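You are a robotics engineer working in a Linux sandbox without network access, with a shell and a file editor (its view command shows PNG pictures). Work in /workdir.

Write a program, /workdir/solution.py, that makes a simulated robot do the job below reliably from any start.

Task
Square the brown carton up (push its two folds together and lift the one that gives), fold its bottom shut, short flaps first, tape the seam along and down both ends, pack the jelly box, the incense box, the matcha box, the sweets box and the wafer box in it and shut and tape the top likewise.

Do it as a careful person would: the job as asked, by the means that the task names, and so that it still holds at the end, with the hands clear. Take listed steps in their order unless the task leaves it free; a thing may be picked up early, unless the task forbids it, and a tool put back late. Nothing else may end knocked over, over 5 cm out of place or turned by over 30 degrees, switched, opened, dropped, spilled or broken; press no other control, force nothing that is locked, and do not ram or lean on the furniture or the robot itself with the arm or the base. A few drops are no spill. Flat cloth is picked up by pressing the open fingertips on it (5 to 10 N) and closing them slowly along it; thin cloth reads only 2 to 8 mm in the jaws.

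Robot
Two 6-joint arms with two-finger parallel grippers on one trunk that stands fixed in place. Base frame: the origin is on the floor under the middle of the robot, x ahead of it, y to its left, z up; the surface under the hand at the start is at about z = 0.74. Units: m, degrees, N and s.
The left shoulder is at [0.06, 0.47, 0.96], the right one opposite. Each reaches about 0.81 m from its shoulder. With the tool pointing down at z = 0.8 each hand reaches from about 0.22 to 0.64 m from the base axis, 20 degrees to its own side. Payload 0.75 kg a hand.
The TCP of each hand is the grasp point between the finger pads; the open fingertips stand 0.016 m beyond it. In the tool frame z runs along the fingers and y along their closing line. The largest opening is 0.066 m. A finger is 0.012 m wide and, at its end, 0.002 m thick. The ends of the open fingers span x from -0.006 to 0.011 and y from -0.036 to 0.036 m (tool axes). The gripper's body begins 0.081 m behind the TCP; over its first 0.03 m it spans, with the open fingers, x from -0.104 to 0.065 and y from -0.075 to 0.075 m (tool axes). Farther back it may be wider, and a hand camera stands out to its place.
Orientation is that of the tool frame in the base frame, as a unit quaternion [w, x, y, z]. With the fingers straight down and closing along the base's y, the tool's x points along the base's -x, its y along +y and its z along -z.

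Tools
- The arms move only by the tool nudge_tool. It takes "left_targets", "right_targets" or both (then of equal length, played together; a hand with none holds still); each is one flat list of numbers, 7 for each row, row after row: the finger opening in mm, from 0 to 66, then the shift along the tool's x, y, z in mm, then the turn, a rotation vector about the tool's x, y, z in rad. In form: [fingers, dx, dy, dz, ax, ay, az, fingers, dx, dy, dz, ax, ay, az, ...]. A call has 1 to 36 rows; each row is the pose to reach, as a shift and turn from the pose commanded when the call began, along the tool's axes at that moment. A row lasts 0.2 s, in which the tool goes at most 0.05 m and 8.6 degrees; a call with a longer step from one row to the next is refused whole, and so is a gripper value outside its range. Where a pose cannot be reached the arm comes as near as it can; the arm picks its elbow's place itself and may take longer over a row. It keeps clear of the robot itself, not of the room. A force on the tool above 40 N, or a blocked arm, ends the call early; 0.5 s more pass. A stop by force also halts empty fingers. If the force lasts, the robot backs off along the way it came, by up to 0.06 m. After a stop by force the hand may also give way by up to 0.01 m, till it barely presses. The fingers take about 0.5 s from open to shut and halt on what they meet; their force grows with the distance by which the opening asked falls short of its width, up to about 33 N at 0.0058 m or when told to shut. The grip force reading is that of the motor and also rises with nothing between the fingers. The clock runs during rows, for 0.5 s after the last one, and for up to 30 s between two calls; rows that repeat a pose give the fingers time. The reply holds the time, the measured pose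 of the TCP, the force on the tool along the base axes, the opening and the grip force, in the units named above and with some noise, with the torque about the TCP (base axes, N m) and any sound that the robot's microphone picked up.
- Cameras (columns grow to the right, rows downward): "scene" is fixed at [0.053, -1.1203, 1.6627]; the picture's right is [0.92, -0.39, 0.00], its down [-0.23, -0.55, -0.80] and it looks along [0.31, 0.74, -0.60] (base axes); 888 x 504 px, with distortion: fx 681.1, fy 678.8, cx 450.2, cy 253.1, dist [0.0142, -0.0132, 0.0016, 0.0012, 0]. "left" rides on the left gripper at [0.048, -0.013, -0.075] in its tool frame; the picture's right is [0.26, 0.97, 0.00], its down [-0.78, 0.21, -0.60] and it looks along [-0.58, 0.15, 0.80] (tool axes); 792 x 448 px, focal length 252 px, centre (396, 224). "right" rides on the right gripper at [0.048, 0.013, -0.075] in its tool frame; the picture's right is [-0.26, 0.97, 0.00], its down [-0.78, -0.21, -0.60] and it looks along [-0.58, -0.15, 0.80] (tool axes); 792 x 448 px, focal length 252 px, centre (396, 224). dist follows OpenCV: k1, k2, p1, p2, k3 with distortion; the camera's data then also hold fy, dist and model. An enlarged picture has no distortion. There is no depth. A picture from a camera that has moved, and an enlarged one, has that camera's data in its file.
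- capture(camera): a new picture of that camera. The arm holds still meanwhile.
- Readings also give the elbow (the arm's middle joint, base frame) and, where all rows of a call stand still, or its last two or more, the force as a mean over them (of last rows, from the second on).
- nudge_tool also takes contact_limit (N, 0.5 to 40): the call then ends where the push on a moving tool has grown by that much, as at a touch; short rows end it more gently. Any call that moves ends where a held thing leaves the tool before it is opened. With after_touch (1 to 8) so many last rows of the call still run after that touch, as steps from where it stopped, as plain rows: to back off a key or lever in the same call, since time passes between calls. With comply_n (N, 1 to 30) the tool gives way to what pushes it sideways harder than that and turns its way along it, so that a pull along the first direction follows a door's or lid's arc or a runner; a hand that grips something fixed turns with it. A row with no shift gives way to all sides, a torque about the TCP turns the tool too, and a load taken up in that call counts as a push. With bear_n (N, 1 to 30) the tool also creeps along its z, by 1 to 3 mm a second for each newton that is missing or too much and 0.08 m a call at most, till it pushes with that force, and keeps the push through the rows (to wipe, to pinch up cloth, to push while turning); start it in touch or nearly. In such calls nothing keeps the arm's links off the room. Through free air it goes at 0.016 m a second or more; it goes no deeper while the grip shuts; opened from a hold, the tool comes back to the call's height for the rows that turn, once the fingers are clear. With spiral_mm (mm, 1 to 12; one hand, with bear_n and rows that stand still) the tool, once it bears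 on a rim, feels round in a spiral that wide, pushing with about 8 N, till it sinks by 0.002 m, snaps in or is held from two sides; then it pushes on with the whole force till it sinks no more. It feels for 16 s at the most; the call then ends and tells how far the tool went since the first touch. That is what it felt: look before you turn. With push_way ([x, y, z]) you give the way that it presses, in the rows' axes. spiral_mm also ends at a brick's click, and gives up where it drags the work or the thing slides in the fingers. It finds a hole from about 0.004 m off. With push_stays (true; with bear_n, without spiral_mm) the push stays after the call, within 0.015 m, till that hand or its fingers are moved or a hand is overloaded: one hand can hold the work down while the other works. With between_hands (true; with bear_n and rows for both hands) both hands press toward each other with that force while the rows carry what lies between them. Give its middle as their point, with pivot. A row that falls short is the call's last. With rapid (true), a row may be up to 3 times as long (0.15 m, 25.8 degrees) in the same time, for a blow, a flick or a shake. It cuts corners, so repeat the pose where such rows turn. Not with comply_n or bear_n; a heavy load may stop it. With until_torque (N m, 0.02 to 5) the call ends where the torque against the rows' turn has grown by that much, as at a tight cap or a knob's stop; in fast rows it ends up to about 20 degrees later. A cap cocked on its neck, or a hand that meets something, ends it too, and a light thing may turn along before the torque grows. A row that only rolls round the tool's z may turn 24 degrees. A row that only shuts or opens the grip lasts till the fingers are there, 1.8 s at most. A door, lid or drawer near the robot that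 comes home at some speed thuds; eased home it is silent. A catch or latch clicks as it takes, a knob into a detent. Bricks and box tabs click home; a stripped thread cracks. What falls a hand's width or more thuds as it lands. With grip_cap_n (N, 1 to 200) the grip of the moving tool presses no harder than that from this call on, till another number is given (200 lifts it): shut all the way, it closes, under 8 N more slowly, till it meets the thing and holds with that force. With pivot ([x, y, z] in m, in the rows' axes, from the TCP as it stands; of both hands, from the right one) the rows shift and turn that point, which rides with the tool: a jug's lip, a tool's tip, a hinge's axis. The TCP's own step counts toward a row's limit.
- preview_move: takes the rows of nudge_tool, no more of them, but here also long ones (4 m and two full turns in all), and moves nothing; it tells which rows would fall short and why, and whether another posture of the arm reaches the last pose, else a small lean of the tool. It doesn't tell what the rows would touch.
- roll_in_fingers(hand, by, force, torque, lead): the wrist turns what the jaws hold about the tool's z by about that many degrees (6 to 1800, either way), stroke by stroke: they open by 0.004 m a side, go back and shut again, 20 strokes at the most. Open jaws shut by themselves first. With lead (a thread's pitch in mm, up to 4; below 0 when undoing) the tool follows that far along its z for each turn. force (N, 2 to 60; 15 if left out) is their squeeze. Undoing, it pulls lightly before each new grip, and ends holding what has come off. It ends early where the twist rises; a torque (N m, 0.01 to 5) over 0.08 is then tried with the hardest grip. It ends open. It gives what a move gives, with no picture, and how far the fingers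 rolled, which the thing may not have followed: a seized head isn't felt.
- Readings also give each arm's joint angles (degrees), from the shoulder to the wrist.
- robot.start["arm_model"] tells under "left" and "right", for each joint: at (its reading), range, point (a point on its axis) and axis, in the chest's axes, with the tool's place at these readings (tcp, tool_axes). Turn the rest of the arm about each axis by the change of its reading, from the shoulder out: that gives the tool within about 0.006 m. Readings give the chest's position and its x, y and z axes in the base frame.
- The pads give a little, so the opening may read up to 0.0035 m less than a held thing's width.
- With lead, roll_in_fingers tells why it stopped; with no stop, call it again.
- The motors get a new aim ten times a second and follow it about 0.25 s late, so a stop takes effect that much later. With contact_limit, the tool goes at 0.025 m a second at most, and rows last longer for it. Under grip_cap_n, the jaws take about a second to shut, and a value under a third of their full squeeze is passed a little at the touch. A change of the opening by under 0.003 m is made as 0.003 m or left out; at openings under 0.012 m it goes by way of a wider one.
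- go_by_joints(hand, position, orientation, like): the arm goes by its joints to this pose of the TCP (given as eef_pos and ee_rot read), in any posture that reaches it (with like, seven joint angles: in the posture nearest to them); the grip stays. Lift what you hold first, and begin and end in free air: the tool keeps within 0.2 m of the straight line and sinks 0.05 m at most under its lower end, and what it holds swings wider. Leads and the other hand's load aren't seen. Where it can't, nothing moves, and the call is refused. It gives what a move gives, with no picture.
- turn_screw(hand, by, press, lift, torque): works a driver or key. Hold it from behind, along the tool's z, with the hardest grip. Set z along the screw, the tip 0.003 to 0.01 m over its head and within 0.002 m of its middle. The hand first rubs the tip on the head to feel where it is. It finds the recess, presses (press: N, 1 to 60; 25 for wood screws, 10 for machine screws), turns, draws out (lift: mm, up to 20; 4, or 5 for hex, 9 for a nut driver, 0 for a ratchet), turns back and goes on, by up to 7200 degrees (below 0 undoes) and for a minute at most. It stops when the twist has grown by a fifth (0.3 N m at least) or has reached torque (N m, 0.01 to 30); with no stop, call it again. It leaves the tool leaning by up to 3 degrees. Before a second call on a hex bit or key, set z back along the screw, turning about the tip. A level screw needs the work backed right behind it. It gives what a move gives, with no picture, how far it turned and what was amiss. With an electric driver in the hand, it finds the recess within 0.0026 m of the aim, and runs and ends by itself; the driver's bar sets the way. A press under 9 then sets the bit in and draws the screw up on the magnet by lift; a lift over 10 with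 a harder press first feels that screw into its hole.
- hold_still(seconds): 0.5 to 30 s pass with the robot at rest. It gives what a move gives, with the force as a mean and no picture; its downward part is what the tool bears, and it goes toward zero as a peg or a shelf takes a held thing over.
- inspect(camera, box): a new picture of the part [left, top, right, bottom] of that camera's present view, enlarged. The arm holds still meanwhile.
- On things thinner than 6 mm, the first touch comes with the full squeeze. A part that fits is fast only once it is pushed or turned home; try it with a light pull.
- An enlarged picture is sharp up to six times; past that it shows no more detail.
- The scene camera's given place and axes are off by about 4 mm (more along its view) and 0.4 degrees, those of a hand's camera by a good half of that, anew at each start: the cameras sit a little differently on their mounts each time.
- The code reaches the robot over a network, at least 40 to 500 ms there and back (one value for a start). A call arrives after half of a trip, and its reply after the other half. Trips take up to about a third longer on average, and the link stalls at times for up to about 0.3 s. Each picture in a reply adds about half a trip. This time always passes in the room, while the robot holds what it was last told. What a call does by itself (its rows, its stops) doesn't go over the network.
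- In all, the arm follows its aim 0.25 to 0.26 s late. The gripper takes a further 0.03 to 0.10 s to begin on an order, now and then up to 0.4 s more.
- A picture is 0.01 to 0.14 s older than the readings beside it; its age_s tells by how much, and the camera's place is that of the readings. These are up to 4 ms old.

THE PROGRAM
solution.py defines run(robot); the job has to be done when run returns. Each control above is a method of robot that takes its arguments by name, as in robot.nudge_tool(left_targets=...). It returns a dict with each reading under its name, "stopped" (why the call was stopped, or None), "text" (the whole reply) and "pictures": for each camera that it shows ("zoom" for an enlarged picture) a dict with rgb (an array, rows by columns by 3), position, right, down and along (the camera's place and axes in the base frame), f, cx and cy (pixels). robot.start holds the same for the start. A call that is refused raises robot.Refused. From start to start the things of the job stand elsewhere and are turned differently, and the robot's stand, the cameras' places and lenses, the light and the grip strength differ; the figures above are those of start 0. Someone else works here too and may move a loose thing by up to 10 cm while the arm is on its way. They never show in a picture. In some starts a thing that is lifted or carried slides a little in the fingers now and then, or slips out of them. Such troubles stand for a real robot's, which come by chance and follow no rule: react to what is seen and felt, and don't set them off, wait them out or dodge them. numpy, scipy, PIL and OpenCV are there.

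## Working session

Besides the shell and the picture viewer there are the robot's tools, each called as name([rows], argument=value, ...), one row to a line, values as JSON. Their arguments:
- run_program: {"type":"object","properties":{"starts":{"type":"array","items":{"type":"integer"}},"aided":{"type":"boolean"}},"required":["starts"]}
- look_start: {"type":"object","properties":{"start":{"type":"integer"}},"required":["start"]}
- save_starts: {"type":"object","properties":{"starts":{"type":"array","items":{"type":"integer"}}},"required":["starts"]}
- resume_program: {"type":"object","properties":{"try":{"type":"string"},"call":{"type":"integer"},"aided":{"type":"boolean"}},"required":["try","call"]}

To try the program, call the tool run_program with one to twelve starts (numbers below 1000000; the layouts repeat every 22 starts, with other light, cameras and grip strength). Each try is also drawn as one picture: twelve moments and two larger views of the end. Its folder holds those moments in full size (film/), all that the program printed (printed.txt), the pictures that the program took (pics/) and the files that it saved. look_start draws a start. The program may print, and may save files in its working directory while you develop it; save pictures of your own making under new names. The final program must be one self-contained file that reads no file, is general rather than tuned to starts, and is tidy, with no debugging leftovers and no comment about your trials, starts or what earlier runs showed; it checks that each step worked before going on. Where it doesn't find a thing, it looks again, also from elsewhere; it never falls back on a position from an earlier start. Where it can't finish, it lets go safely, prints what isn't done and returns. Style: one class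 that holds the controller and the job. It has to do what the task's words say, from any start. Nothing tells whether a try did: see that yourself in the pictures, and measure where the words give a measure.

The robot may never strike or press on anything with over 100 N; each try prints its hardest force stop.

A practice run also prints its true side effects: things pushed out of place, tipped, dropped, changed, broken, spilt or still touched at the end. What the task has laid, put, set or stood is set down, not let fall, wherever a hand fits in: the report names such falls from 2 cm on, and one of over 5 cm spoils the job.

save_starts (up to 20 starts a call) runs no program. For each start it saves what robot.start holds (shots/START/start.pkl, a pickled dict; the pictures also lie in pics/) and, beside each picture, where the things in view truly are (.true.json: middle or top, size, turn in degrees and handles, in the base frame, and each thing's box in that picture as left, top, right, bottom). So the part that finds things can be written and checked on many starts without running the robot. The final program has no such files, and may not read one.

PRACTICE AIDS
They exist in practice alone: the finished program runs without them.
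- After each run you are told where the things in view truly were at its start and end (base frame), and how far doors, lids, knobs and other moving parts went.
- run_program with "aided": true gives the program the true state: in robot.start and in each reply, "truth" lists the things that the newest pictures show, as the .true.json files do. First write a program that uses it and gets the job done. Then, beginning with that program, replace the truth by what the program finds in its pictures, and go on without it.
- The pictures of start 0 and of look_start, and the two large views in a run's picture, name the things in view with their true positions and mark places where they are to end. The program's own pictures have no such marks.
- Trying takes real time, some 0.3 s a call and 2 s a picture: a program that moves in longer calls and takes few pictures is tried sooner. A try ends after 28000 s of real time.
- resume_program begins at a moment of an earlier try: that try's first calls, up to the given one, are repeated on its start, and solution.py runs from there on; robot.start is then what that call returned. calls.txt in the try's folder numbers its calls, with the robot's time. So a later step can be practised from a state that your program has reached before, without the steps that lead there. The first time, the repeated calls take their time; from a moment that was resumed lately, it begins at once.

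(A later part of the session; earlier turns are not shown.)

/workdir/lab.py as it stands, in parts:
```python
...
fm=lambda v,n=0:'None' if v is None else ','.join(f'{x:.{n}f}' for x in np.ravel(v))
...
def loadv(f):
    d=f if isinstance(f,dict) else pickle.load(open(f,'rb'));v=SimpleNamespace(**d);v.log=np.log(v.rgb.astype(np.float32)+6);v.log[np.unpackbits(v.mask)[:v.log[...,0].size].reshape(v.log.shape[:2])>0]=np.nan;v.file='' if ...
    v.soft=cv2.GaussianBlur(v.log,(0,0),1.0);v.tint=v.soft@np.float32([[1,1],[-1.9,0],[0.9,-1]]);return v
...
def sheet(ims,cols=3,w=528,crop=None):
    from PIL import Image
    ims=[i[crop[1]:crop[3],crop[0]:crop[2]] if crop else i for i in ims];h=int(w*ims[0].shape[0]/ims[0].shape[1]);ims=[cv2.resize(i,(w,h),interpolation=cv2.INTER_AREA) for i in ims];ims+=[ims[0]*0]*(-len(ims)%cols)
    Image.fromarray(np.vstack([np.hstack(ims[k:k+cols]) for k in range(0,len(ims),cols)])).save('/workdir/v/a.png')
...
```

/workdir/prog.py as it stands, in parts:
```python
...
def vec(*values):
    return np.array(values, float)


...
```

```bash
cd /workdir && cat src/b_control.py
```

```text
class Packer:
    """The controller of both arms and their cameras, and the job."""

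    def __init__(self, robot):
        self.robot = robot
        self.reply = robot.start
        self.random = np.random.default_rng(0)
        self.things, self.boxes, self.searched, self.cramped = {}, {}, {}, False
        self.flats, self.sightings, self.recalibrated = [], [], False
        self.lying = self.standing = self.carton = self.height = None
        self.seen, self.taped, self.one_strip, self.sounds = False, False, False, []
        self.gun, self.gun_home, self.gun_out = None, None, False
        self.gun_in_hand = held_gun(GUN_IN_HAND)
        self.scene_error = np.eye(4)
        self.tints = {camera: np.zeros((0, 2)) for camera in HANDS + ('scene',)}
        self.arms = {}
        for hand in HANDS:
            joints, camera = self.read_joints(hand), robot.start['pictures'][hand]
            self.arms[hand] = SimpleNamespace(
                joints=joints, rub=np.zeros(6), command=self.read_tool(hand), exact=False,
                opening=WIDE, load=[], origin=None, errors=np.zeros(18),
                mount=inverse(self.read_tool(hand)) @ camera_frame(camera))

    # ------------------------------------------------------------ readings and kinematics

    def read_joints(self, hand):
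        return np.delete(vec(*self.reply[hand + '_joint angles']), 2)

    def read_tool(self, hand):
        rotation = Rotation.from_quat(np.roll(self.reply[hand + '_ee_rot'], -1)).as_matrix()
        return pose(self.reply[hand + '_eef_pos'], rotation)

    def read_opening(self, hand):
        return self.reply[hand + '_opening']

    @staticmethod
    def base_error(hand, errors):
        return pose(SHOULDER[hand] + errors[9:12], spin(errors[6:9])) @ pose(-SHOULDER[hand])

    def true_tool(self, hand, joints, errors=None):
        """Where the tool truly is when the joints read like this."""
        errors = self.arms[hand].errors if errors is None else errors
        return self.base_error(hand, errors) @ links(hand, joints + errors[:6])[2]

    def aim(self, hand):
        return self.true_tool(hand, self.arms[hand].joints)

    def tool(self, hand):
        joints = self.read_joints(hand)
        return self.true_tool(hand, joints) @ inverse(links(hand, joints)[2]) @ self.read_tool(hand)

    def postures(self, hand, tool):
        errors = self.arms[hand].errors
        return [joints - errors[:6]
                for joints in solve(hand, inverse(self.base_error(hand, errors)) @ tool)]

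    def trace(self, hand, joints, poses):
        """The postures that follow the poses from this one on, or None where there is a break."""
        path, least = [], min(slack(hand, joints) - 0.5, 0)
        for tool in poses:
            options = self.postures(hand, tool)
            if not options:
                return None
            nearest = min(options, key=lambda option: np.abs(option - joints).max())
            if np.abs(nearest - joints).max() > 70 or slack(hand, nearest) < least:
                return None
            joints = nearest
            path.append(joints)
        return path

    def entry(self, hand, way):
        """The slack along a way of poses and the posture in which it is best begun."""
        options = []
        for joints in self.postures(hand, way[0]):
            path = self.trace(hand, joints, filled(way))
            if path:
                least = min(min(slack(hand, q), abs(q[4])) for q in path)
                travel = np.abs(joints - self.arms[hand].joints).max()
                options.append((min(least, 12) - travel / 60, least, joints))
        return max(options, key=lambda option: option[0])[1:] if options else (-1, None)

    # ------------------------------------------------------------ motion

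    def call(self, control, **arguments):
        try:
            reply = getattr(self.robot, control)(**arguments)
        except self.robot.Refused as refusal:
            raise RuntimeError(f'{control} was refused: {refusal}') from refusal
        if 'left_eef_pos' in reply:
            self.reply = reply
        for heard in re.findall(r'heard: (.*)', reply['text']):
            self.sounds += heard.split(', ')
        return reply

    def wait(self, seconds):
        self.call('hold_still', seconds=seconds)

    @staticmethod
    def command_for(hand, joints, rub):
        """The posture to ask for, so that the soft joints come to rest in the given one."""
        return joints - sag(hand, joints) + rub * JOINT_FRICTION

    def lose_track(self, hand):
        """After a stop the robot holds the measured pose instead of the one asked for."""
        arm = self.arms[hand]
        arm.joints, arm.command, arm.exact = self.read_joints(hand), self.read_tool(hand), False

    def jump(self, hand, joints):
        """Go to a posture by the joints, which also ties the commanded pose down again."""
        arm = self.arms[hand]
        rub = np.clip(arm.rub + (joints - arm.joints) / 0.15, -1, 1)
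        asked = self.command_for(hand, joints, rub)
        command = links(hand, asked)[2]
        reply = self.call('go_by_joints', hand=hand, position=command[:3, 3].tolist(),
                          orientation=np.roll(Rotation.from_matrix(command[:3, :3]).as_quat(),
                                              1).tolist(),
                          like=np.insert(asked, 2, 0).tolist())
        if reply['stopped']:
            self.lose_track(hand)
            raise RuntimeError(f'the {hand} arm was stopped: {reply["stopped"]}')
        arm.joints, arm.rub, arm.command, arm.exact = joints, rub, command, True

    def play(self, paths, **options):
        """Run through equally long lists of postures, a row of 0.2 s for each."""
        last = {hand: (self.arms[hand].joints, self.arms[hand].command) for hand in paths}
        rubs = {hand: self.arms[hand].rub for hand in paths}
        begin, rows = {hand: last[hand][1] for hand in paths}, []
        for postures in zip(*paths.values()):
            commands = {}
            for hand, joints in zip(paths, postures):
                rubs[hand] = np.clip(rubs[hand] + (joints - last[hand][0]) / 0.15, -1, 1)
                commands[hand] = links(hand, self.command_for(hand, joints, rubs[hand]))[2]
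            count = max(steps(last[hand][1], commands[hand], 0.048, 8.3) for hand in paths)
            rows += zip(*(between(last[hand][1], commands[hand], count) for hand in paths))
            last = {hand: (joints, commands[hand]) for hand, joints in zip(paths, postures)}
        while rows:
            done = self.send(begin, rows[:36], options)
            begin, rows = dict(zip(paths, rows[done - 1])), rows[done:]
        for hand in paths:
            arm = self.arms[hand]
            (arm.joints, arm.command), arm.rub = last[hand], rubs[hand]

    def send(self, begin, rows, options):
        """Send rows of poses for the hands that are commanded to begin, and tell how many ran."""
        targets = {hand + '_targets': [
            float(value) for shift, turn in (offset(begin[hand], tool) for tool in poses)
            for value in (self.arms[hand].opening * 1000, *shift * 1000, *np.radians(turn))]
            for hand, poses in zip(begin, zip(*rows))}
        reply = self.call('nudge_tool', **targets, **options)
        if not reply['stopped'] and 'out of reach' not in reply['text']:
            return len(rows)
        short = re.search(r'row (\d+):[^;]*; short by ([\d.]+) m and ([\d.]+) deg', reply['text'])
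        if reply['stopped'] or not short or float(short[2]) > 0.006 or float(short[3]) > 5:
            for hand in begin:
                self.lose_track(hand)
            raise RuntimeError(f'a move was cut short: {reply["stopped"] or "out of reach"}')
        for hand in begin:
            self.arms[hand].exact = False
        return min(int(short[1]), len(rows), key=lambda count: sum(
            steps(tool, self.read_tool(hand), 0.002, 1) for hand, tool in zip(begin, rows[count - 1])))

    def follow(self, ways, speed=0.12, turn=30, hold=0, **options):
        """Move the hands together in straight lines through their lists of poses."""
        ways = {hand: [self.aim(hand)] + list(way) for hand, way in ways.items()}
        counts = np.max([[steps(a, b, speed * 0.2, turn * 0.2) for a, b in zip(way, way[1:])]
                         for way in ways.values()], axis=0)
        paths = {}
        for hand, way in ways.items():
            poses = [tool for a, b, count in zip(way, way[1:], counts)
                     for tool in between(a, b, count)]
            path = self.trace(hand, self.arms[hand].joints, poses)
            if path is None:
                raise RuntimeError(f'the {hand} hand cannot reach {way[-1][:3, 3].round(3)}')
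            paths[hand] = path + path[-1:] * hold
        self.play(paths, **options)

    def move(self, hand, *way, **options):
        self.follow({hand: way}, **options)

    def shift(self, hand, by, **options):
        self.move(hand, shifted(self.aim(hand), by), **options)

    def grip(self, hand, opening, **options):
        self.arms[hand].opening = opening
        self.play({hand: [self.arms[hand].joints] * 3}, **options)
        return self.read_opening(hand)

    # ------------------------------------------------------------ ways through free air

    def hulls(self, hand, joints, opening):
        upper, fore, _ = links(hand, joints)
        tool = self.true_tool(hand, joints)
        return ([apply(upper, UPPER_ARM_HULL), apply(fore, FOREARM_HULL)]
                + [apply(tool, hull) for hull in hand_hulls(hand, round(opening, 3))])

    def arm_points(self, hand, joints, opening=None):
        arm = self.arms[hand]
        load = placed(self.true_tool(hand, joints), arm.load)
        return np.concatenate(self.hulls(hand, joints, arm.opening if opening is None else opening)
                              + [outline_points([p], 4) for p in load])

    def obstacles(self, *ignored):
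        return [p for name, shape in self.things.items() if name not in ignored for p in shape]

    def room_for_load(self, hand, joints):
        """How far the thing in a hand keeps from the robot's body and the hand's own upper arm."""
        if not self.arms[hand].load:
            return math.inf
        load = placed(self.true_tool(hand, joints), self.arms[hand].load)
        return min(room_to_body(outline_points(load, 3)),
                   distance(apply(links(hand, joints)[0], UPPER_ARM_HULL), load) - 0.02)

    def room_for(self, hand, opening=None, ignored=(), alone=False):
        """A function that tells how much room the arm has in a posture."""
        other = cKDTree(self.arm_points(OTHER[hand], HOME if alone else self.arms[OTHER[hand]].joints))
        obstacles = [thickened(p) for p in self.obstacles(*ignored)]

        def room(joints):
            points = self.arm_points(hand, joints, opening)
            return min(points[:, 2].min() - TABLE, distance(points, obstacles),
                       other.query(points, distance_upper_bound=0.1)[0].min() - 0.025,
                       slack(hand, joints) / 250, self.room_for_load(hand, joints))
        return room

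    def is_open(self, hand, way, opening, ignored=(), least=0.002):
        """Whether the hand can follow the way with room to spare, once the other is at home."""
        if not all(self.postures(hand, tool) for tool in way):
            return False
        spare, joints = self.entry(hand, way)
        room = self.room_for(hand, opening, ignored, alone=True)
        return spare > 1 and all(room(q) >= least
                                 for q in reversed(self.trace(hand, joints, filled(way))))

    @staticmethod
    def joint_line(a, b):
        """Postures from a to b, close enough for one row each."""
        count = math.ceil(max(np.abs(b - a)[3:].max() / 8, np.abs(b - a)[:3].sum() / 6, 1))
        return list(np.linspace(a, b, count + 1)[1:])

    def route(self, hand, goal):
        """The corners of a short way to the goal posture that touches nothing."""
        start, room = self.arms[hand].joints, self.room_for(hand)
        ends = [(self.true_tool(hand, joints), room(joints)) for joints in (start, goal)]

        def is_free(joints):
            place = self.true_tool(hand, joints)[:3, 3]
            return room(joints) >= min(0.02, *(has - 0.003 + 0.15 * norm(place - tool[:3, 3])
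                                               for tool, has in ends))

        nodes = [start, goal]
        for joints, (tool, _) in zip((start, goal), ends):
            inward = unit((SHOULDER[hand] - tool[:3, 3]) * (1, 1, 0))
            for by in (0.06 * Z, 0.14 * Z, 0.1 * Z + 0.08 * inward, 0.22 * Z + 0.15 * inward,
                       -0.08 * tool[:3, 2]):
                nodes += self.trace(hand, joints, [shifted(tool, by)]) or []
            nodes += [np.r_[joints[0], HOME[1:3], joints[3:]], np.r_[HOME[:3], joints[3:]]]
        nodes += [start + (goal - start) * self.random.uniform()
                  + self.random.normal((0, -20, 0, 0, 0, 0), 20) for _ in range(25)]
        nodes[2:] = [joints for joints in nodes[2:] if abs(joints[4]) > 12]
        queue, reached = [(0.0, 0.0, (0,))], set()
        weights = vec(1, 1, 1, 0.5, 0.6, 0.3)
        while queue:
            _, cost, trail = heapq.heappop(queue)
            here = nodes[trail[-1]]
            if trail[-1] in reached or len(trail) > 1 and not all(
                    map(is_free, reversed(self.joint_line(nodes[trail[-2]], here)))):
                continue
            if trail[-1] == 1:
                return [nodes[k] for k in trail]
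            reached.add(trail[-1])
            for k in set(range(len(nodes))) - reached:
                further = cost + norm((nodes[k] - here) * weights) + 5
                heapq.heappush(queue, (further + norm((goal - nodes[k]) * weights), further,
                                       trail + (k,)))
        raise RuntimeError(f'there is no free way for the {hand} arm')

    def travel(self, hand, goal, opening=None):
        """Go through free air to a posture, by another way if the robot balks at the first."""
        arm = self.arms[hand]
        arm.opening = arm.opening if opening is None else opening
        try:
            self.run_route(hand, self.route(hand, goal))
        except RuntimeError:
            if self.reply['stopped']:
                raise
            for posture in (np.r_[HOME[:3], arm.joints[3:]], np.r_[HOME[:3], goal[3:]], goal):
                self.run_route(hand, self.route(hand, posture))
        if not arm.load and abs(self.read_opening(hand) - arm.opening) > 0.004:
            self.grip(hand, arm.opening)

    def run_route(self, hand, corners):
        self.play({hand: [joints for a, b in zip(corners, corners[1:])
                          for joints in self.joint_line(a, b)] + corners[-1:]})
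        if np.abs(self.read_joints(hand) - corners[-1]).max() > 8:
            self.lose_track(hand)
            self.jump(hand, corners[-1])
        elif not self.arms[hand].exact:
            with contextlib.suppress(RuntimeError):
                self.jump(hand, corners[-1])

    def enter(self, ways, opening=None):
        """Bring each hand to the first pose of its way, in a posture that can follow the way."""
        postures = {hand: self.entry(hand, way)[1] for hand, way in ways.items()}
        for hand, joints in postures.items():
            if joints is None:
                raise RuntimeError(f'the way from {ways[hand][0][:3, 3].round(3)} is out of '
                                   f'reach for the {hand} hand')
        for hand, joints in postures.items():
            self.travel(hand, joints, opening)

    def go_home(self, *hands, posture=HOME):
        for hand in hands:
            if np.abs(self.arms[hand].joints - posture).max() > 1:
                self.travel(hand, posture)

    def withdraw(self, hand):
        """Take a hand back and up, away from what it may touch."""
        tool = self.aim(hand)
        back, inward = -tool[:3, 2], unit((SHOULDER[hand] - tool[:3, 3]) * (1, 1, 0))
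        for by in (0.08 * unit(back + Z), 0.08 * unit(back + Z + inward), 0.05 * Z, 0.04 * back):
            if self.trace(hand, self.arms[hand].joints, between(tool, shifted(tool, by), 4)):
                return self.shift(hand, by, speed=0.08)
        return None

    def set_down(self, hand):
        """Bring what a hand holds back to where it was taken, or else straight down."""
        arm = self.arms[hand]
        try:
            if steps(self.aim(hand), arm.origin, 0.015, 10) > 1:
                self.enter({hand: [shifted(arm.origin, 0.05 * Z), arm.origin]})
            self.move(hand, arm.origin, speed=0.06, hold=1)
        except RuntimeError:
            lowest = outline_points(placed(self.aim(hand), arm.load))[:, 2].min()
            with contextlib.suppress(RuntimeError):
                self.shift(hand, min(TABLE - lowest, 0) * Z, speed=0.025, contact_limit=12)

    def let_go(self, hand):
        """Open the fingers, once what they hold has been set down."""
        arm = self.arms[hand]
        if arm.load and self.read_opening(hand) > 0.01:
            self.set_down(hand)
        arm.load = []
        self.grip(hand, min(self.read_opening(hand) + 0.016, WIDE), grip_cap_n=200)

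    def recover(self, trouble):
        """Let go of all but the tape gun, and take both hands away from the work."""
        print('Trouble:', trouble)
        for hand in HANDS:
            with contextlib.suppress(RuntimeError):
                if hand == 'left' or not self.has_gun():
                    self.let_go(hand)
        for hand in HANDS:
            with contextlib.suppress(RuntimeError):
                if self.room_for(hand)(self.arms[hand].joints) < 0.015:
                    self.withdraw(hand)

    # ------------------------------------------------------------ cameras

    def true_camera(self, hand, joints, given, errors=None):
        """Where a hand's camera truly is, from the place that the robot gives for it."""
        errors = self.arms[hand].errors if errors is None else errors
        return (self.true_tool(hand, joints, errors) @ inverse(links(hand, joints)[2]) @ given
                @ pose(errors[15:], spin(errors[12:15])))

    def picture(self, camera):
        """A new picture, with the camera's true place and the arms masked out."""
        shot = self.call('capture', camera=camera)['pictures'][camera]
        view = SimpleNamespace(
            name=camera, given=camera_frame(shot), pose=camera_frame(shot), rgb=shot['rgb'],
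            focal=vec(shot['f'], shot.get('fy', shot['f'])), centre=vec(shot['cx'], shot['cy']),
            dist=shot.get('dist'))
        if camera in HANDS:
            view.joints = self.read_joints(camera)
            view.pose = self.true_camera(camera, view.joints, view.given)
        else:
            view.pose = self.scene_error @ view.given
        hulls = []
        for hand in HANDS:
            pieces = self.hulls(hand, self.read_joints(hand), max(self.read_opening(hand), 0))
            hulls += pieces[:6] if hand == camera else pieces
        develop(view, hulls)
        if len(self.tints[camera]) < 4000:
            self.tints[camera] = np.r_[self.tints[camera], table_tints(view, self.obstacles('room'))]
        view.table = commonest(self.tints[camera])
        return view

    def viewpoints(self, hand, target, way, pitch, reach, spread=1.0, count=60, wide=None):
        """Free postures in which the camera looks at the target, each with its distance from
        the wish to look toward the bearing way, down by pitch and from so far away.
        The picture's width lies about along the bearing wide, if that is given."""
        mount, room, found = self.arms[hand].mount, self.room_for(hand), []
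        sight = axes(vec(0, -0.48, 1), X)
        for _ in range(count * 30):
            miss = self.random.normal(0, spread, 3)
            down = np.clip(pitch + 8 * miss[1], 30, 89)
            ray = heading(way + 15 * miss[0]) * cos(down) - Z * sin(down)
            eye = target - ray * reach * (1 + 0.07 * miss[2])
            roll = self.random.uniform(0, 360)
            roll = roll if wide is None else wide + 180 * (roll > 180) + 12 * spread * cos(2 * roll)
            camera = pose(eye, axes(ray, heading(roll)) @ sight.T)
            found += [(norm(miss), joints) for joints in self.postures(hand, camera @ inverse(mount))
                      if abs(joints[4]) > 15 and slack(hand, joints) > 6 and room(joints) > 0.024]
            if len(found) >= count:
                break
        return found

    def look(self, hand, target, way, pitch, reach, spread=1.0, wide=None):
        """Take a picture of the target with a hand's camera."""
        arm = self.arms[hand]
        options = (self.viewpoints(hand, target, way, pitch, reach, spread, wide=wide)
                   or self.viewpoints(hand, target, way, pitch, reach * 1.3, 3.0))
        if not options:
            raise RuntimeError(f'the {hand} hand finds no place from which to look')
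        _, joints = min(options, key=lambda o: o[0] / spread + np.abs(o[1] - arm.joints).max() / 60)
        self.travel(hand, joints, None if arm.load else WIDE)
        return self.picture(hand)

    def overviews(self, *targets):
        """Pictures of the table from ever other places, each hand at home before the next."""
        self.go_home(*HANDS, posture=ASIDE)
        yield self.picture('scene')
        for target in targets:
            for hand in sorted(HANDS, key=lambda hand: norm(target - SHOULDER[hand])):
                self.go_home(OTHER[hand])
                yield self.look(hand, target, bearing(target - SHOULDER[hand]), 60, 0.45, 1.5)
```

```bash
cd /workdir && awk '/shut2 call/{p=1} p' runs/117_start10/log.txt | cut -c1-170 | head -70; echo ------; awk '/shut2 call/{p=1} p' runs/117_start9/log.txt | cut -c1-170 | head -50
```

```text
[shut2 call 777 t=2178]
#787 true 383,-143,-41,92,53,89,52,89 err -0,1,-0,-0,1,0,-1,1 score 148  
#798 see_held_gun H -14,3,-33 th 40.6 a 1.2 o 21.8 est -14,0,-36 39.3
#803 see_held_gun H -12,-1,-32 th 40.9 a 0.4 o 21.8 est -14,-0,-34 40.4
   !805 heard: rip, rip, snap, rip
#805 roll_tape start rrsr
#806 roll_tape first end r
   !807 heard: snap
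#810 roll_tape seam 
#811 roll_tape second end 
#820 put_gun_back at 530,-525,1 true 528,-527,769,1.0 tilt 0
#824 true 413,-95,-62,92,53,89,53,89 err 0,2,0,1,2,1,-1,1 score 142  
#835 true 385,-142,-42,92,53,89,53,89 err -0,1,0,-0,1,1,-2,2 score 172  
#846 see_held_gun H -14,3,-33 th 40.2 a 0.8 o 21.8 est -13,0,-37 38.4
#851 see_held_gun H -12,0,-33 th 41.2 a 0.9 o 21.8 est -14,0,-34 40.4
   !853 heard: rip, rip, snap, rip
#853 roll_tape start rrsr
#854 roll_tape first end r
   !855 heard: snap
#858 roll_tape seam 
#859 roll_tape second end 
#868 put_gun_back at 532,-524,0 true 530,-527,769,0.0 tilt 0
#872 true 416,-100,-67,92,53,89,53,89 err -1,2,0,1,1,-1,-1,2 score 148  
#882 true 385,-143,-42,92,53,89,53,89 err -0,2,0,0,1,-0,-2,1 score 175  
#893 see_held_gun H -14,3,-33 th 40.5 a 0.8 o 21.8 est -14,0,-34 40.3
#898 see_held_gun H -9,-1,-30 th 41.0 a 0.7 o 21.8 est -11,0,-33 39.8
   !900 heard: rip, rip, snap, rip
#900 roll_tape start rrsr
#901 roll_tape first end r
   !902 heard: snap
#905 roll_tape seam 
#906 roll_tape second end 
#915 put_gun_back at 536,-529,5 true 534,-532,769,4.0 tilt 0
#919 true 416,-95,-63,92,53,89,53,89 err -0,1,0,0,2,1,-1,2 score 143  
#930 true 385,-142,-41,92,53,89,53,89 err -1,1,0,0,2,0,-2,2 score 140  
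#941 see_held_gun H -15,3,-33 th 40.2 a 0.8 o 21.8 est -14,0,-34 39.9
#946 see_held_gun H -12,-0,-31 th 40.6 a 0.7 o 21.8 est -13,0,-33 39.8
   !948 heard: rip, snap, rip
#948 roll_tape start rsr
#949 roll_tape first end r
   !950 heard: snap
#953 roll_tape seam 
#954 roll_tape second end 
#963 put_gun_back at 534,-520,2 true 533,-523,769,2.0 tilt 0
#967 true 441,-90,-65,92,53,89,50,89 err -1,2,0,0,1,-1,0,1 score 126  
#978 true 385,-142,-41,92,53,89,50,89 err -1,1,0,-0,1,-1,-2,1 score 153  
#990 see_held_gun H -15,3,-33 th 39.5 a 0.3 o 21.8 est -14,0,-36 38.2
#995 see_held_gun H -13,0,-32 th 40.0 a 0.8 o 21.8 est -14,0,-34 39.4
   !997 heard: rip, rip, snap, rip
#997 roll_tape start rrsr
#998 roll_tape first end r
   !1002 heard: snap
#1002 roll_tape seam s
#1003 roll_tape second end 
#1012 put_gun_back at 538,-519,1 true 536,-522,769,1.0 tilt 0
#1017 true 361,-68,-25,92,53,89,42,88 err -0,0,0,-0,0,-0,-1,2 score 118  
Trouble: could not tape the seam
Not done: taping the top
------
[shut2 call 714 t=2051]
#724 true 381,-143,-40,92,53,89,52,89 err 4,0,0,1,1,2,-1,3 score 151  
#735 see_held_gun H -21,0,-37 th 38.6 a 0.1 o 21.7 est -16,0,-34 37.8
#740 see_held_gun H -15,4,-35 th 38.3 a 0.3 o 21.7 est -17,0,-33 37.7
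   !742 heard: rip, snap, rip
#742 roll_tape start rsr
#743 roll_tape first end rrr
   !747 heard: rip, snap
#747 roll_tape seam rrrrrrs
#748 roll_tape second end 
#757 put_gun_back at 398,-624,0 true 391,-624,769,0.0 tilt 0
#762 true 379,-141,-41,92,90,90,90,90 err 4,-0,0,-0,-2,-2,-2,-2 score 100  
#774 see_held_gun H -21,0,-37 th 38.2 a -0.1 o 21.7 est -16,0,-34 37.3
#779 see_held_gun H -15,4,-36 th 38.2 a 0.4 o 21.7 est -17,0,-34 37.9
   !781 heard: rip, snap, rip
#781 roll_tape start rsr
#782 roll_tape first end rrrr
#786 roll_tape seam rrrrrrrr
   !787 heard: rip, rip, snap, rip
#787 roll_tape second end rrsr
   !788 heard: snap
#796 put_gun_back at 397,-626,1 true 390,-627,769,1.0 tilt 0
   low score 77
#800 true 379,-135,-40,92,90,90,90,90 err 5,0,1,-1,-2,-2,-2,-2 score 77 taped 
#802 has_tail left True
#804 has_tail right True
[done call 804 t=2389]
The carton is packed and taped.
```

```bash
cd /workdir && grep -n "def sag" -B3 -A16 src/a_geometry.py; grep -n "JOINT_FRICTION\|^ROLLER\|^GUN\|^LONG_HINGE\|^SHORT_HINGE\|^BOARD\|^PACKING\|^FLOOR\|^BENCH\|^SIDING\|^UPRIGHT" -A1 src/a_geometry.py | head -70; ls runs/117_start10 | head -30
```

```text
202-               172 - joints[2], room * 500)
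203-
204-
205:def sag(hand, joints):
206-    """How far each joint gives under the arm's own weight."""
207-    upper, fore, tool = (frame[:3, :3] for frame in links(hand, joints))
208-    side, weight = SIDE[hand], tool[:, 2] - 0.17 * tool[:, 0]
209-    loads = ((upper[:, 1], 0.2 * weight + 0.65 * fore[:, 2] + 0.95 * upper @ unit(UPPER_ARM)),
210-             (upper[:, 1], 0.1 * weight + 0.38 * fore[:, 2]),
211-             (side * fore[:, 2], 0.43 * weight),
212-             (fore @ about_z(side * joints[3])[:, 1], 0.22 * weight),
213-             (side * tool[:, 2], 0.3 * weight))
214-    return vec(0, *(cross(lever, -Z) @ axis for axis, lever in loads))
215-
216-
217-def lattice(near, far, counts):
218-    """Points that fill the solid between two rectangles (z, x0, x1, y0, y1), given in mm."""
219-    layers = np.linspace(near, far, counts[2]) / 1000
220-    return np.array([(x, y, z) for z, x0, x1, y0, y1 in layers
221-                     for x in np.linspace(x0, x1, counts[0])
151:JOINT_FRICTION = vec(0.13, 0.8, 0.38, 0.12, 0.18, 0.2)
152-HOME = vec(0, -25, 115, 0, 85, 0)
--
279:LONG_HINGE, SHORT_HINGE = 0.0505, 0.0465
280-FLAT, FOLDED = 2.0, 35.0
--
283:BENCH = {ON_FLAPS: vec(0.36, -0.04, -90), UPRIGHT: vec(0.353, -0.002, -90)}
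284:SIDING = vec(0.38, -0.2, -90)
285-FLAPS = ('near', 'right', 'far', 'left')
--
345:PACKING = {'wafer': -0.085, 'matcha': 0.085, 'jelly': 0.027, 'incense': -0.027, 'sweets': 0}
346:FLOOR = TABLE + 0.0085
347-
--
357:GUN_HEIGHT = 0.029
358:GUN_TURNING_PLACE = vec(0.44, -0.58, TABLE + GUN_HEIGHT)
359:ROLLER = vec(0.235, -0.034, 0)
360:GUN = [part(pose((0.001, 0, 0)), (0.122, 0.02, 0.029), 'red'),
361-       part(pose((0.1296, 0.026, 0)), (0.107, 0.107, 0.05), 'tape', True),
--
363:GUN_GRIP = pose((0.035, 0, -0.004), axes(X * cos(44) - Z * sin(44), Z))
364:GUN_IN_HAND = vec(-0.016, 0, -0.032, 37.5)
365:GUN_NOSE = [part(pose((0.2, -0.025, 0)), (0.095, 0.045, 0.056))]
366-
calls.txt
film
film.png
log.txt
pics
printed.txt
solution.py
st_cal.pkl
st_drop0.pkl
st_drop1.pkl
st_found.pkl
st_over.pkl
st_packed.pkl
st_parked.pkl
st_shut.pkl
st_shut2.pkl
st_stand.pkl
st_taped.pkl
v0005_scene.pkl
v0008_left.pkl
v0011_left.pkl
v0013_left.pkl
v0015_left.pkl
v0017_left.pkl
v0019_left.pkl
v0021_left.pkl
v0023_left.pkl
v0026_left.pkl
v0029_right.pkl
v0031_right.pkl
```

```bash
cd /workdir && sed -n '800,812p' runs/117_start10/calls.txt | cut -c1-260; ls runs/117_start10/film; ls runs/117_start10 | tail -32 | tr '\n' ' '; cat tl.py | head -40
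```

```text
800 2263.0 s nudge_tool
801 2270.3 s nudge_tool
802 2272.8 s nudge_tool
803 2272.9 s capture
804 2275.2 s nudge_tool
805 2278.4 s nudge_tool
806 2285.5 s nudge_tool
807 2286.7 s nudge_tool
808 2289.8 s nudge_tool
809 2297.6 s nudge_tool
810 2303.9 s nudge_tool
811 2307.6 s nudge_tool
812 2313.8 s nudge_tool
00_0s.png
01_58s.png
02_180s.png
03_279s.png
04_440s.png
05_677s.png
06_1043s.png
07_1318s.png
08_1628s.png
09_2007s.png
10_2760s.png
11_3085s.png
v0846_right.pkl v0851_right.pkl v0868_right.pkl v0870_left.pkl v0872_right.pkl v0880_left.pkl v0882_right.pkl v0886_right.pkl v0888_right.pkl v0893_right.pkl v0898_right.pkl v0915_right.pkl v0917_left.pkl v0919_right.pkl v0928_left.pkl v0930_right.pkl v0934_right.pkl v0936_right.pkl v0941_right.pkl v0946_right.pkl v0963_right.pkl v0965_left.pkl v0967_right.pkl v0975_left.pkl v0978_right.pkl v0983_right.pkl v0985_right.pkl v0990_right.pkl v0995_right.pkl v1012_right.pkl v1014_left.pkl v1017_right.pkl "tape lab"
from lab import *
def roller(s):
    "true roller centre (along, across, above; mm) and dip in the true carton's frame, and the estimate from the joints"
    N=s.now;g=N['red tape gun'];c,R,w,m=ctrue(N);u=R[:,0]*np.sign(R[:,0]@s.carton[:3,0]);C=pose(m+(LONG_HINGE+BOARD)*Z,axes(Z,u));B=inverse(C)
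    H=apply(B,vec(*g['handles'][0]));v=unit(apply(B,vec(*g['centre']))-H);n=unit(cross(v,vec(-v[2],0,v[0])));x=spin(-10*n)@v;y=cross(n,x)
    P=H+x*ROLLER[0]+y*ROLLER[1];E=inverse(shifted(s.carton,(LONG_HINGE+BOARD)*Z))@s.tool('right')@s.gun_in_hand;A=inverse(shifted(s.carton,(LONG_HINGE+BOARD)*Z))@s.aim('right')@s.gun_in_hand
    d=lambda x:-bearing(x[[0,2]])
    return np.r_[apply(A,ROLLER)*1000,d(A[:3,0]),apply(E,ROLLER)*1000,d(E[:3,0]),P*1000,d(x),apply(inverse(s.carton),m)[0]*1000]
class TL(Lab):
    rec=None
    def call(s,control,**a):
        r=super().call(control,**a)
        if s.rec is not None and control=='nudge_tool': s.heard=' '.join(l for l in r['text'].split('\n') if 'heard' in l)
        return r
    def mark(s): s.rec.append((roller(s),s.heard,s.carton[:3,:3].T@vec(*s.reply['right_ft_force'])));pickle.dump(s.rec,open('rec.pkl','wb'))
    def stepped(s,way,d=0.005,**o):
        for b in way:
            a=s.aim('right');G=s.gun_in_hand@pose(ROLLER);n=steps(a@G,b@G,d,6)
            for t in between(a@G,b@G,n): s.move('right',t@inverse(G),**o);s.mark()
def plot(recs,box=(-150,150,-75,40),k=5):
    ims=[]
    for rec in recs:
        im=np.full(((box[3]-box[2])*k,(box[1]-box[0])*k,3),255,np.uint8);P=lambda x,z:(int((x-box[0])*k),int((box[3]-z)*k))
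        for g in range(-200,200,10): cv2.line(im,P(g,-200),P(g,200),(235,)*3);cv2.line(im,P(-200,g),P(200,g),(235,)*3)
        half=[(113.5,-100),(113.5,-7.5),(110,-7.5),(110,-4),(107,-4),(107,0)];cv2.polylines(im,[np.array([P(*p) for p in half]+[P(-x,z) for x,z in half[::-1]])],False,(150,100,50),2)
        off=[(125.5,-100),(125.5,-7.5),(122,1),(115.5,8.5),(107,12)];cv2.polylines(im,[np.array([P(*p) for p in off]+[P(-x,z) for x,z in off[::-1]])],False,(200,180,150),1)
        for j,col in((0,(120,120,120)),(4,(0,0,255)),(8,(0,150,0))): cv2.polylines(im,[np.array([P(r[j],r[j+2]) for r,*_ in rec])],False,col,1,cv2.LINE_AA)
        for i,(r,h,*_) in enumerate(rec):
            cv2.line(im,P(r[0],r[2]),P(r[8],r[10]),(215,215,215));cv2.circle(im,P(r[4],r[6]),2,(0,0,255),-1)
            cv2.circle(im,P(r[8],r[10]),7 if 'snap' in h else 3,(255,0,0) if 'snap' in h else (255,150,0) if 'rip' in h else (0,150,0),-1)
        ims.append(im)
    sheet(ims,1,ims[0].shape[1])
def table(rec,a,b):
    for i,(r,h,F) in list(enumerate(rec))[a:b]: print(i,'cmd',fm(r[[0,2,3]]),'est',fm(r[[4,6,7]]),'true',fm(r[8:12]),'c',fm(r[12]),'F',fm(F[[0,2]]),h[7:].replace('rip','r'))
def tw(s,*pts):
    TAPE_PATH['x']=pts;w=s.tape_way(s.carton,'x');del TAPE_PATH['x'];return w
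def zoom(s,name,along=-100,above=-10,half=60):
    from PIL import Image
    v=SimpleNamespace(**s.sv);u=project(v,apply(s.carton,vec(along/1000,0,LONG_HINGE+BOARD+above/1000)))
```

```bash
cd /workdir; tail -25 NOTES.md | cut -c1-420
```

```text
(no output)
```

```bash
cd /workdir && awk '/over call/{p=1} p' runs/117_start8/log.txt | cut -c1-200 | head -24; ls runs/117_start8/v05* | tr '\n' ' '; grep -n "def lying_box" -A14 src/a_geometry.py; grep -n "^BOXES" -A4 src/a_geometry.py; grep -n "def locate" -A28 src/a_vision.py
```

```text
[over call 417 t=1288]
#427 true 351,4,-90,92,1,0,-0,-0 err 5,-6,-0,-0,0,-2,-0,-1 score 207  
#436 true 349,1,-92,92,-32,0,-33,-0 err 5,-6,-0,-0,0,0,1,-1 score 243  
#454 see_packed wafer -32,-12,-28 yaw -1 tilt 6 e4,-7,-0 tilt6 | mid 349,1,792 yaw 88.4 +v tilt 0
#470 see_packed wafer -91,-12,-27 yaw 2 tilt 0 e5,-5,-0 | mid 349,3,792 yaw 88.2 +v tilt 0
== drop matcha -36,-9,0 0
Trouble: test drop
#488 see 354,-3,-92,92,-30,0,-31,-3 | unseen
#495 find_boxes j:5,-4,-0 i:5,-5,-1 m:41,-3,-12 tilt90 s:6,-5,-0
#495 see_packed  | unseen
#512 see_packed matcha 23,-12,-27 yaw 0 tilt 174 e4,-3,-0 tilt174 | mid 349,3,792 yaw 88.2 +v tilt 0
#528 see_packed matcha 83,-9,-26 yaw 4 tilt 180 e4,-15,-1 tilt180 | mid 348,-0,792 yaw 89.2 +v tilt 
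#579 find_boxes RAISED the matcha box was not found
#579 see_packed RAISED the matcha box was not found
Trouble: the matcha box was not found
#585 true 347,-3,-90,92,-32,0,-32,-0 err 5,-6,-0,-0,1,-1,-2,-0 score 189  
#595 find_boxes j:5,-4,-1 i:6,-5,-1 m:6,-10,0 tilt180 s:5,-5,-0
#595 see_packed  | mid 347,-3,792 yaw 90.0 +v tilt 
   m true 342,-88,766 y3 t180 est 348,-98,759 y3 
#605 true 379,-193,-90,92,-32,0,-32,-0 err 2,-6,-0,0,-2,-0,1,-0 score 211  
Trouble: the matcha box cannot be reached
#616 find_boxes j:5,-5,-1 i:6,-5,-1 m:4,-14,-3 tilt180 s:6,-5,-0
Trouble: the matcha box cannot be reached
#625 find_boxes j:5,-4,-0 i:6,-5,-1 m:4,-13,-1 tilt180 s:6,-5,-0
runs/117_start8/v0512_left.pkl runs/117_start8/v0528_left.pkl runs/117_start8/v0544_left.pkl runs/117_start8/v0548_left.pkl runs/117_start8/v0550_left.pkl runs/117_start8/v0552_left.pkl runs/117_start8/v0554_left.pkl runs/117_start8/v0557_scene.pkl runs/117_start8/v0560_left.pkl runs/117_start8/v0563_right.pkl runs/117_start8/v0565_right.pkl runs/117_start8/v0568_left.pkl runs/117_start8/v0570_left.pkl runs/117_start8/v0573_right.pkl runs/117_start8/v0576_left.pkl runs/117_start8/v0579_right.pkl runs/117_start8/v0583_left.pkl runs/117_start8/v0585_right.pkl runs/117_start8/v0587_left.pkl runs/117_start8/v0591_left.pkl runs/117_start8/v0593_left.pkl runs/117_start8/v0595_left.pkl 349:def lying_box(name, size, values, base=TABLE, plain=False):
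350-    """A box with a label round the middle of its length, unless its plain underside is up."""
351-    return placed(level(*values, base + size[2] / 2), [
352-        part(pose(X * size[0] * place), (size[0] * share, *size[1:]), name if plain else colour)
353-        for place, share, colour in ((0, 0.62, 'label'), (-0.405, 0.19, name), (0.405, 0.19, name))])
354-
355-
356-# The tape gun around the middle of its handle: x toward its nose, y toward its roll.
357-GUN_HEIGHT = 0.029
358-GUN_TURNING_PLACE = vec(0.44, -0.58, TABLE + GUN_HEIGHT)
359-ROLLER = vec(0.235, -0.034, 0)
360-GUN = [part(pose((0.001, 0, 0)), (0.122, 0.02, 0.029), 'red'),
361-       part(pose((0.1296, 0.026, 0)), (0.107, 0.107, 0.05), 'tape', True),
362-       part(pose((0.1296, 0.026, 0)), (0.071, 0.071, 0.051), 'red', True)]
363-GUN_GRIP = pose((0.035, 0, -0.004), axes(X * cos(44) - Z * sin(44), Z))
338:BOXES = {'jelly': (0.110, 0.042, 0.032), 'incense': (0.100, 0.038, 0.028),
339-         'matcha': (0.075, 0.050, 0.038), 'sweets': (0.070, 0.048, 0.032),
340-         'wafer': (0.085, 0.050, 0.036)}
341-SLOTS = {name: vec(0.298 + 0.068 * k, 0.21, 90)
342-         for k, name in enumerate(('sweets', 'jelly', 'matcha', 'incense', 'wafer'))}
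267:def locate(model, guess, reach, views, others=(), step=0.012):
268-    """Search by colour, coarsely and finely, and then fit the edges.
269-
270-    What the others hide at the guess tells nothing about places far from it.
271-    """
272-    turn = math.degrees(step / norm(vec(*envelope(np.eye(4), model(0 * guess)).size[:2]))) * 2
273-    _, guess = search(model, guess, reach, (step, step, turn), views, others if reach[0] < 0.05 else ())
274-    score, guess = search(model, guess, (step, step, turn), (0.003, 0.003, turn / 4), views, others)
275-    found = fit(model, guess, (0.004, 0.004, 4), views, others, (0.005, 0.003, 0.002))
276-    found.score = score
277-    return found
278-
279-
280-def match_lying(expected, reach, corners, views, others):
281-    """The lying carton, which is within reach of the expected one and has about one of these
282-    corner angles."""
283-    options = []
284-    for corner in corners:
285-        _, guess = search(lying_carton, vec(*expected[:3], corner), reach, (0.012, 0.012, 5), views, others)
286-        options.append(search(lying_carton, guess, (0.012, 0.012, 5), (0.004, 0.004, 1.6), views, others))
287-    score, guess = max(options, key=lambda option: option[0])
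288-    if guess[3] > FLAT:
289-        views = [trace_lines(view) for view in views]
290-        options = []
291-        for corner in np.arange(max(guess[3] - 15, 5), guess[3] + 16, 2):
292-            slide = heading(guess[2]) * WIDTH * (cos(guess[3]) - cos(corner)) / 2
293-            options.append(search(lying_carton, vec(*guess[:3] + slide, corner), (0.016, 0.016, 3),
294-                                  (0.002, 0.002, 1.5), views, others, line_scores))
295-        guess = max(options, key=lambda option: option[0])[1]
```

```bash
cd /workdir && cat > /tmp/a.py <<'E'
from lab import *
V=[loadv(f'runs/117_start8/v0{n}_left.pkl') for n in (512,528,544,595)]
sheet([v.rgb for v in V],cols=2,w=700)
for v in V: print(v.call,[ (k,fm(vec(*t['centre'])*1000),t['yaw'],t['tilt']) for k,t in v.truth.items() if 'matcha' in k])
E
python - < /tmp/a.py
```

```text
512 [('matcha box', '341,-25,765', -2.0, 174)]
528 [('matcha box', '342,-85,766', 2.0, 180)]
544 [('matcha box', '342,-88,766', 3.0, 180)]
595 [('matcha box', '342,-88,766', 3.0, 180)]
```

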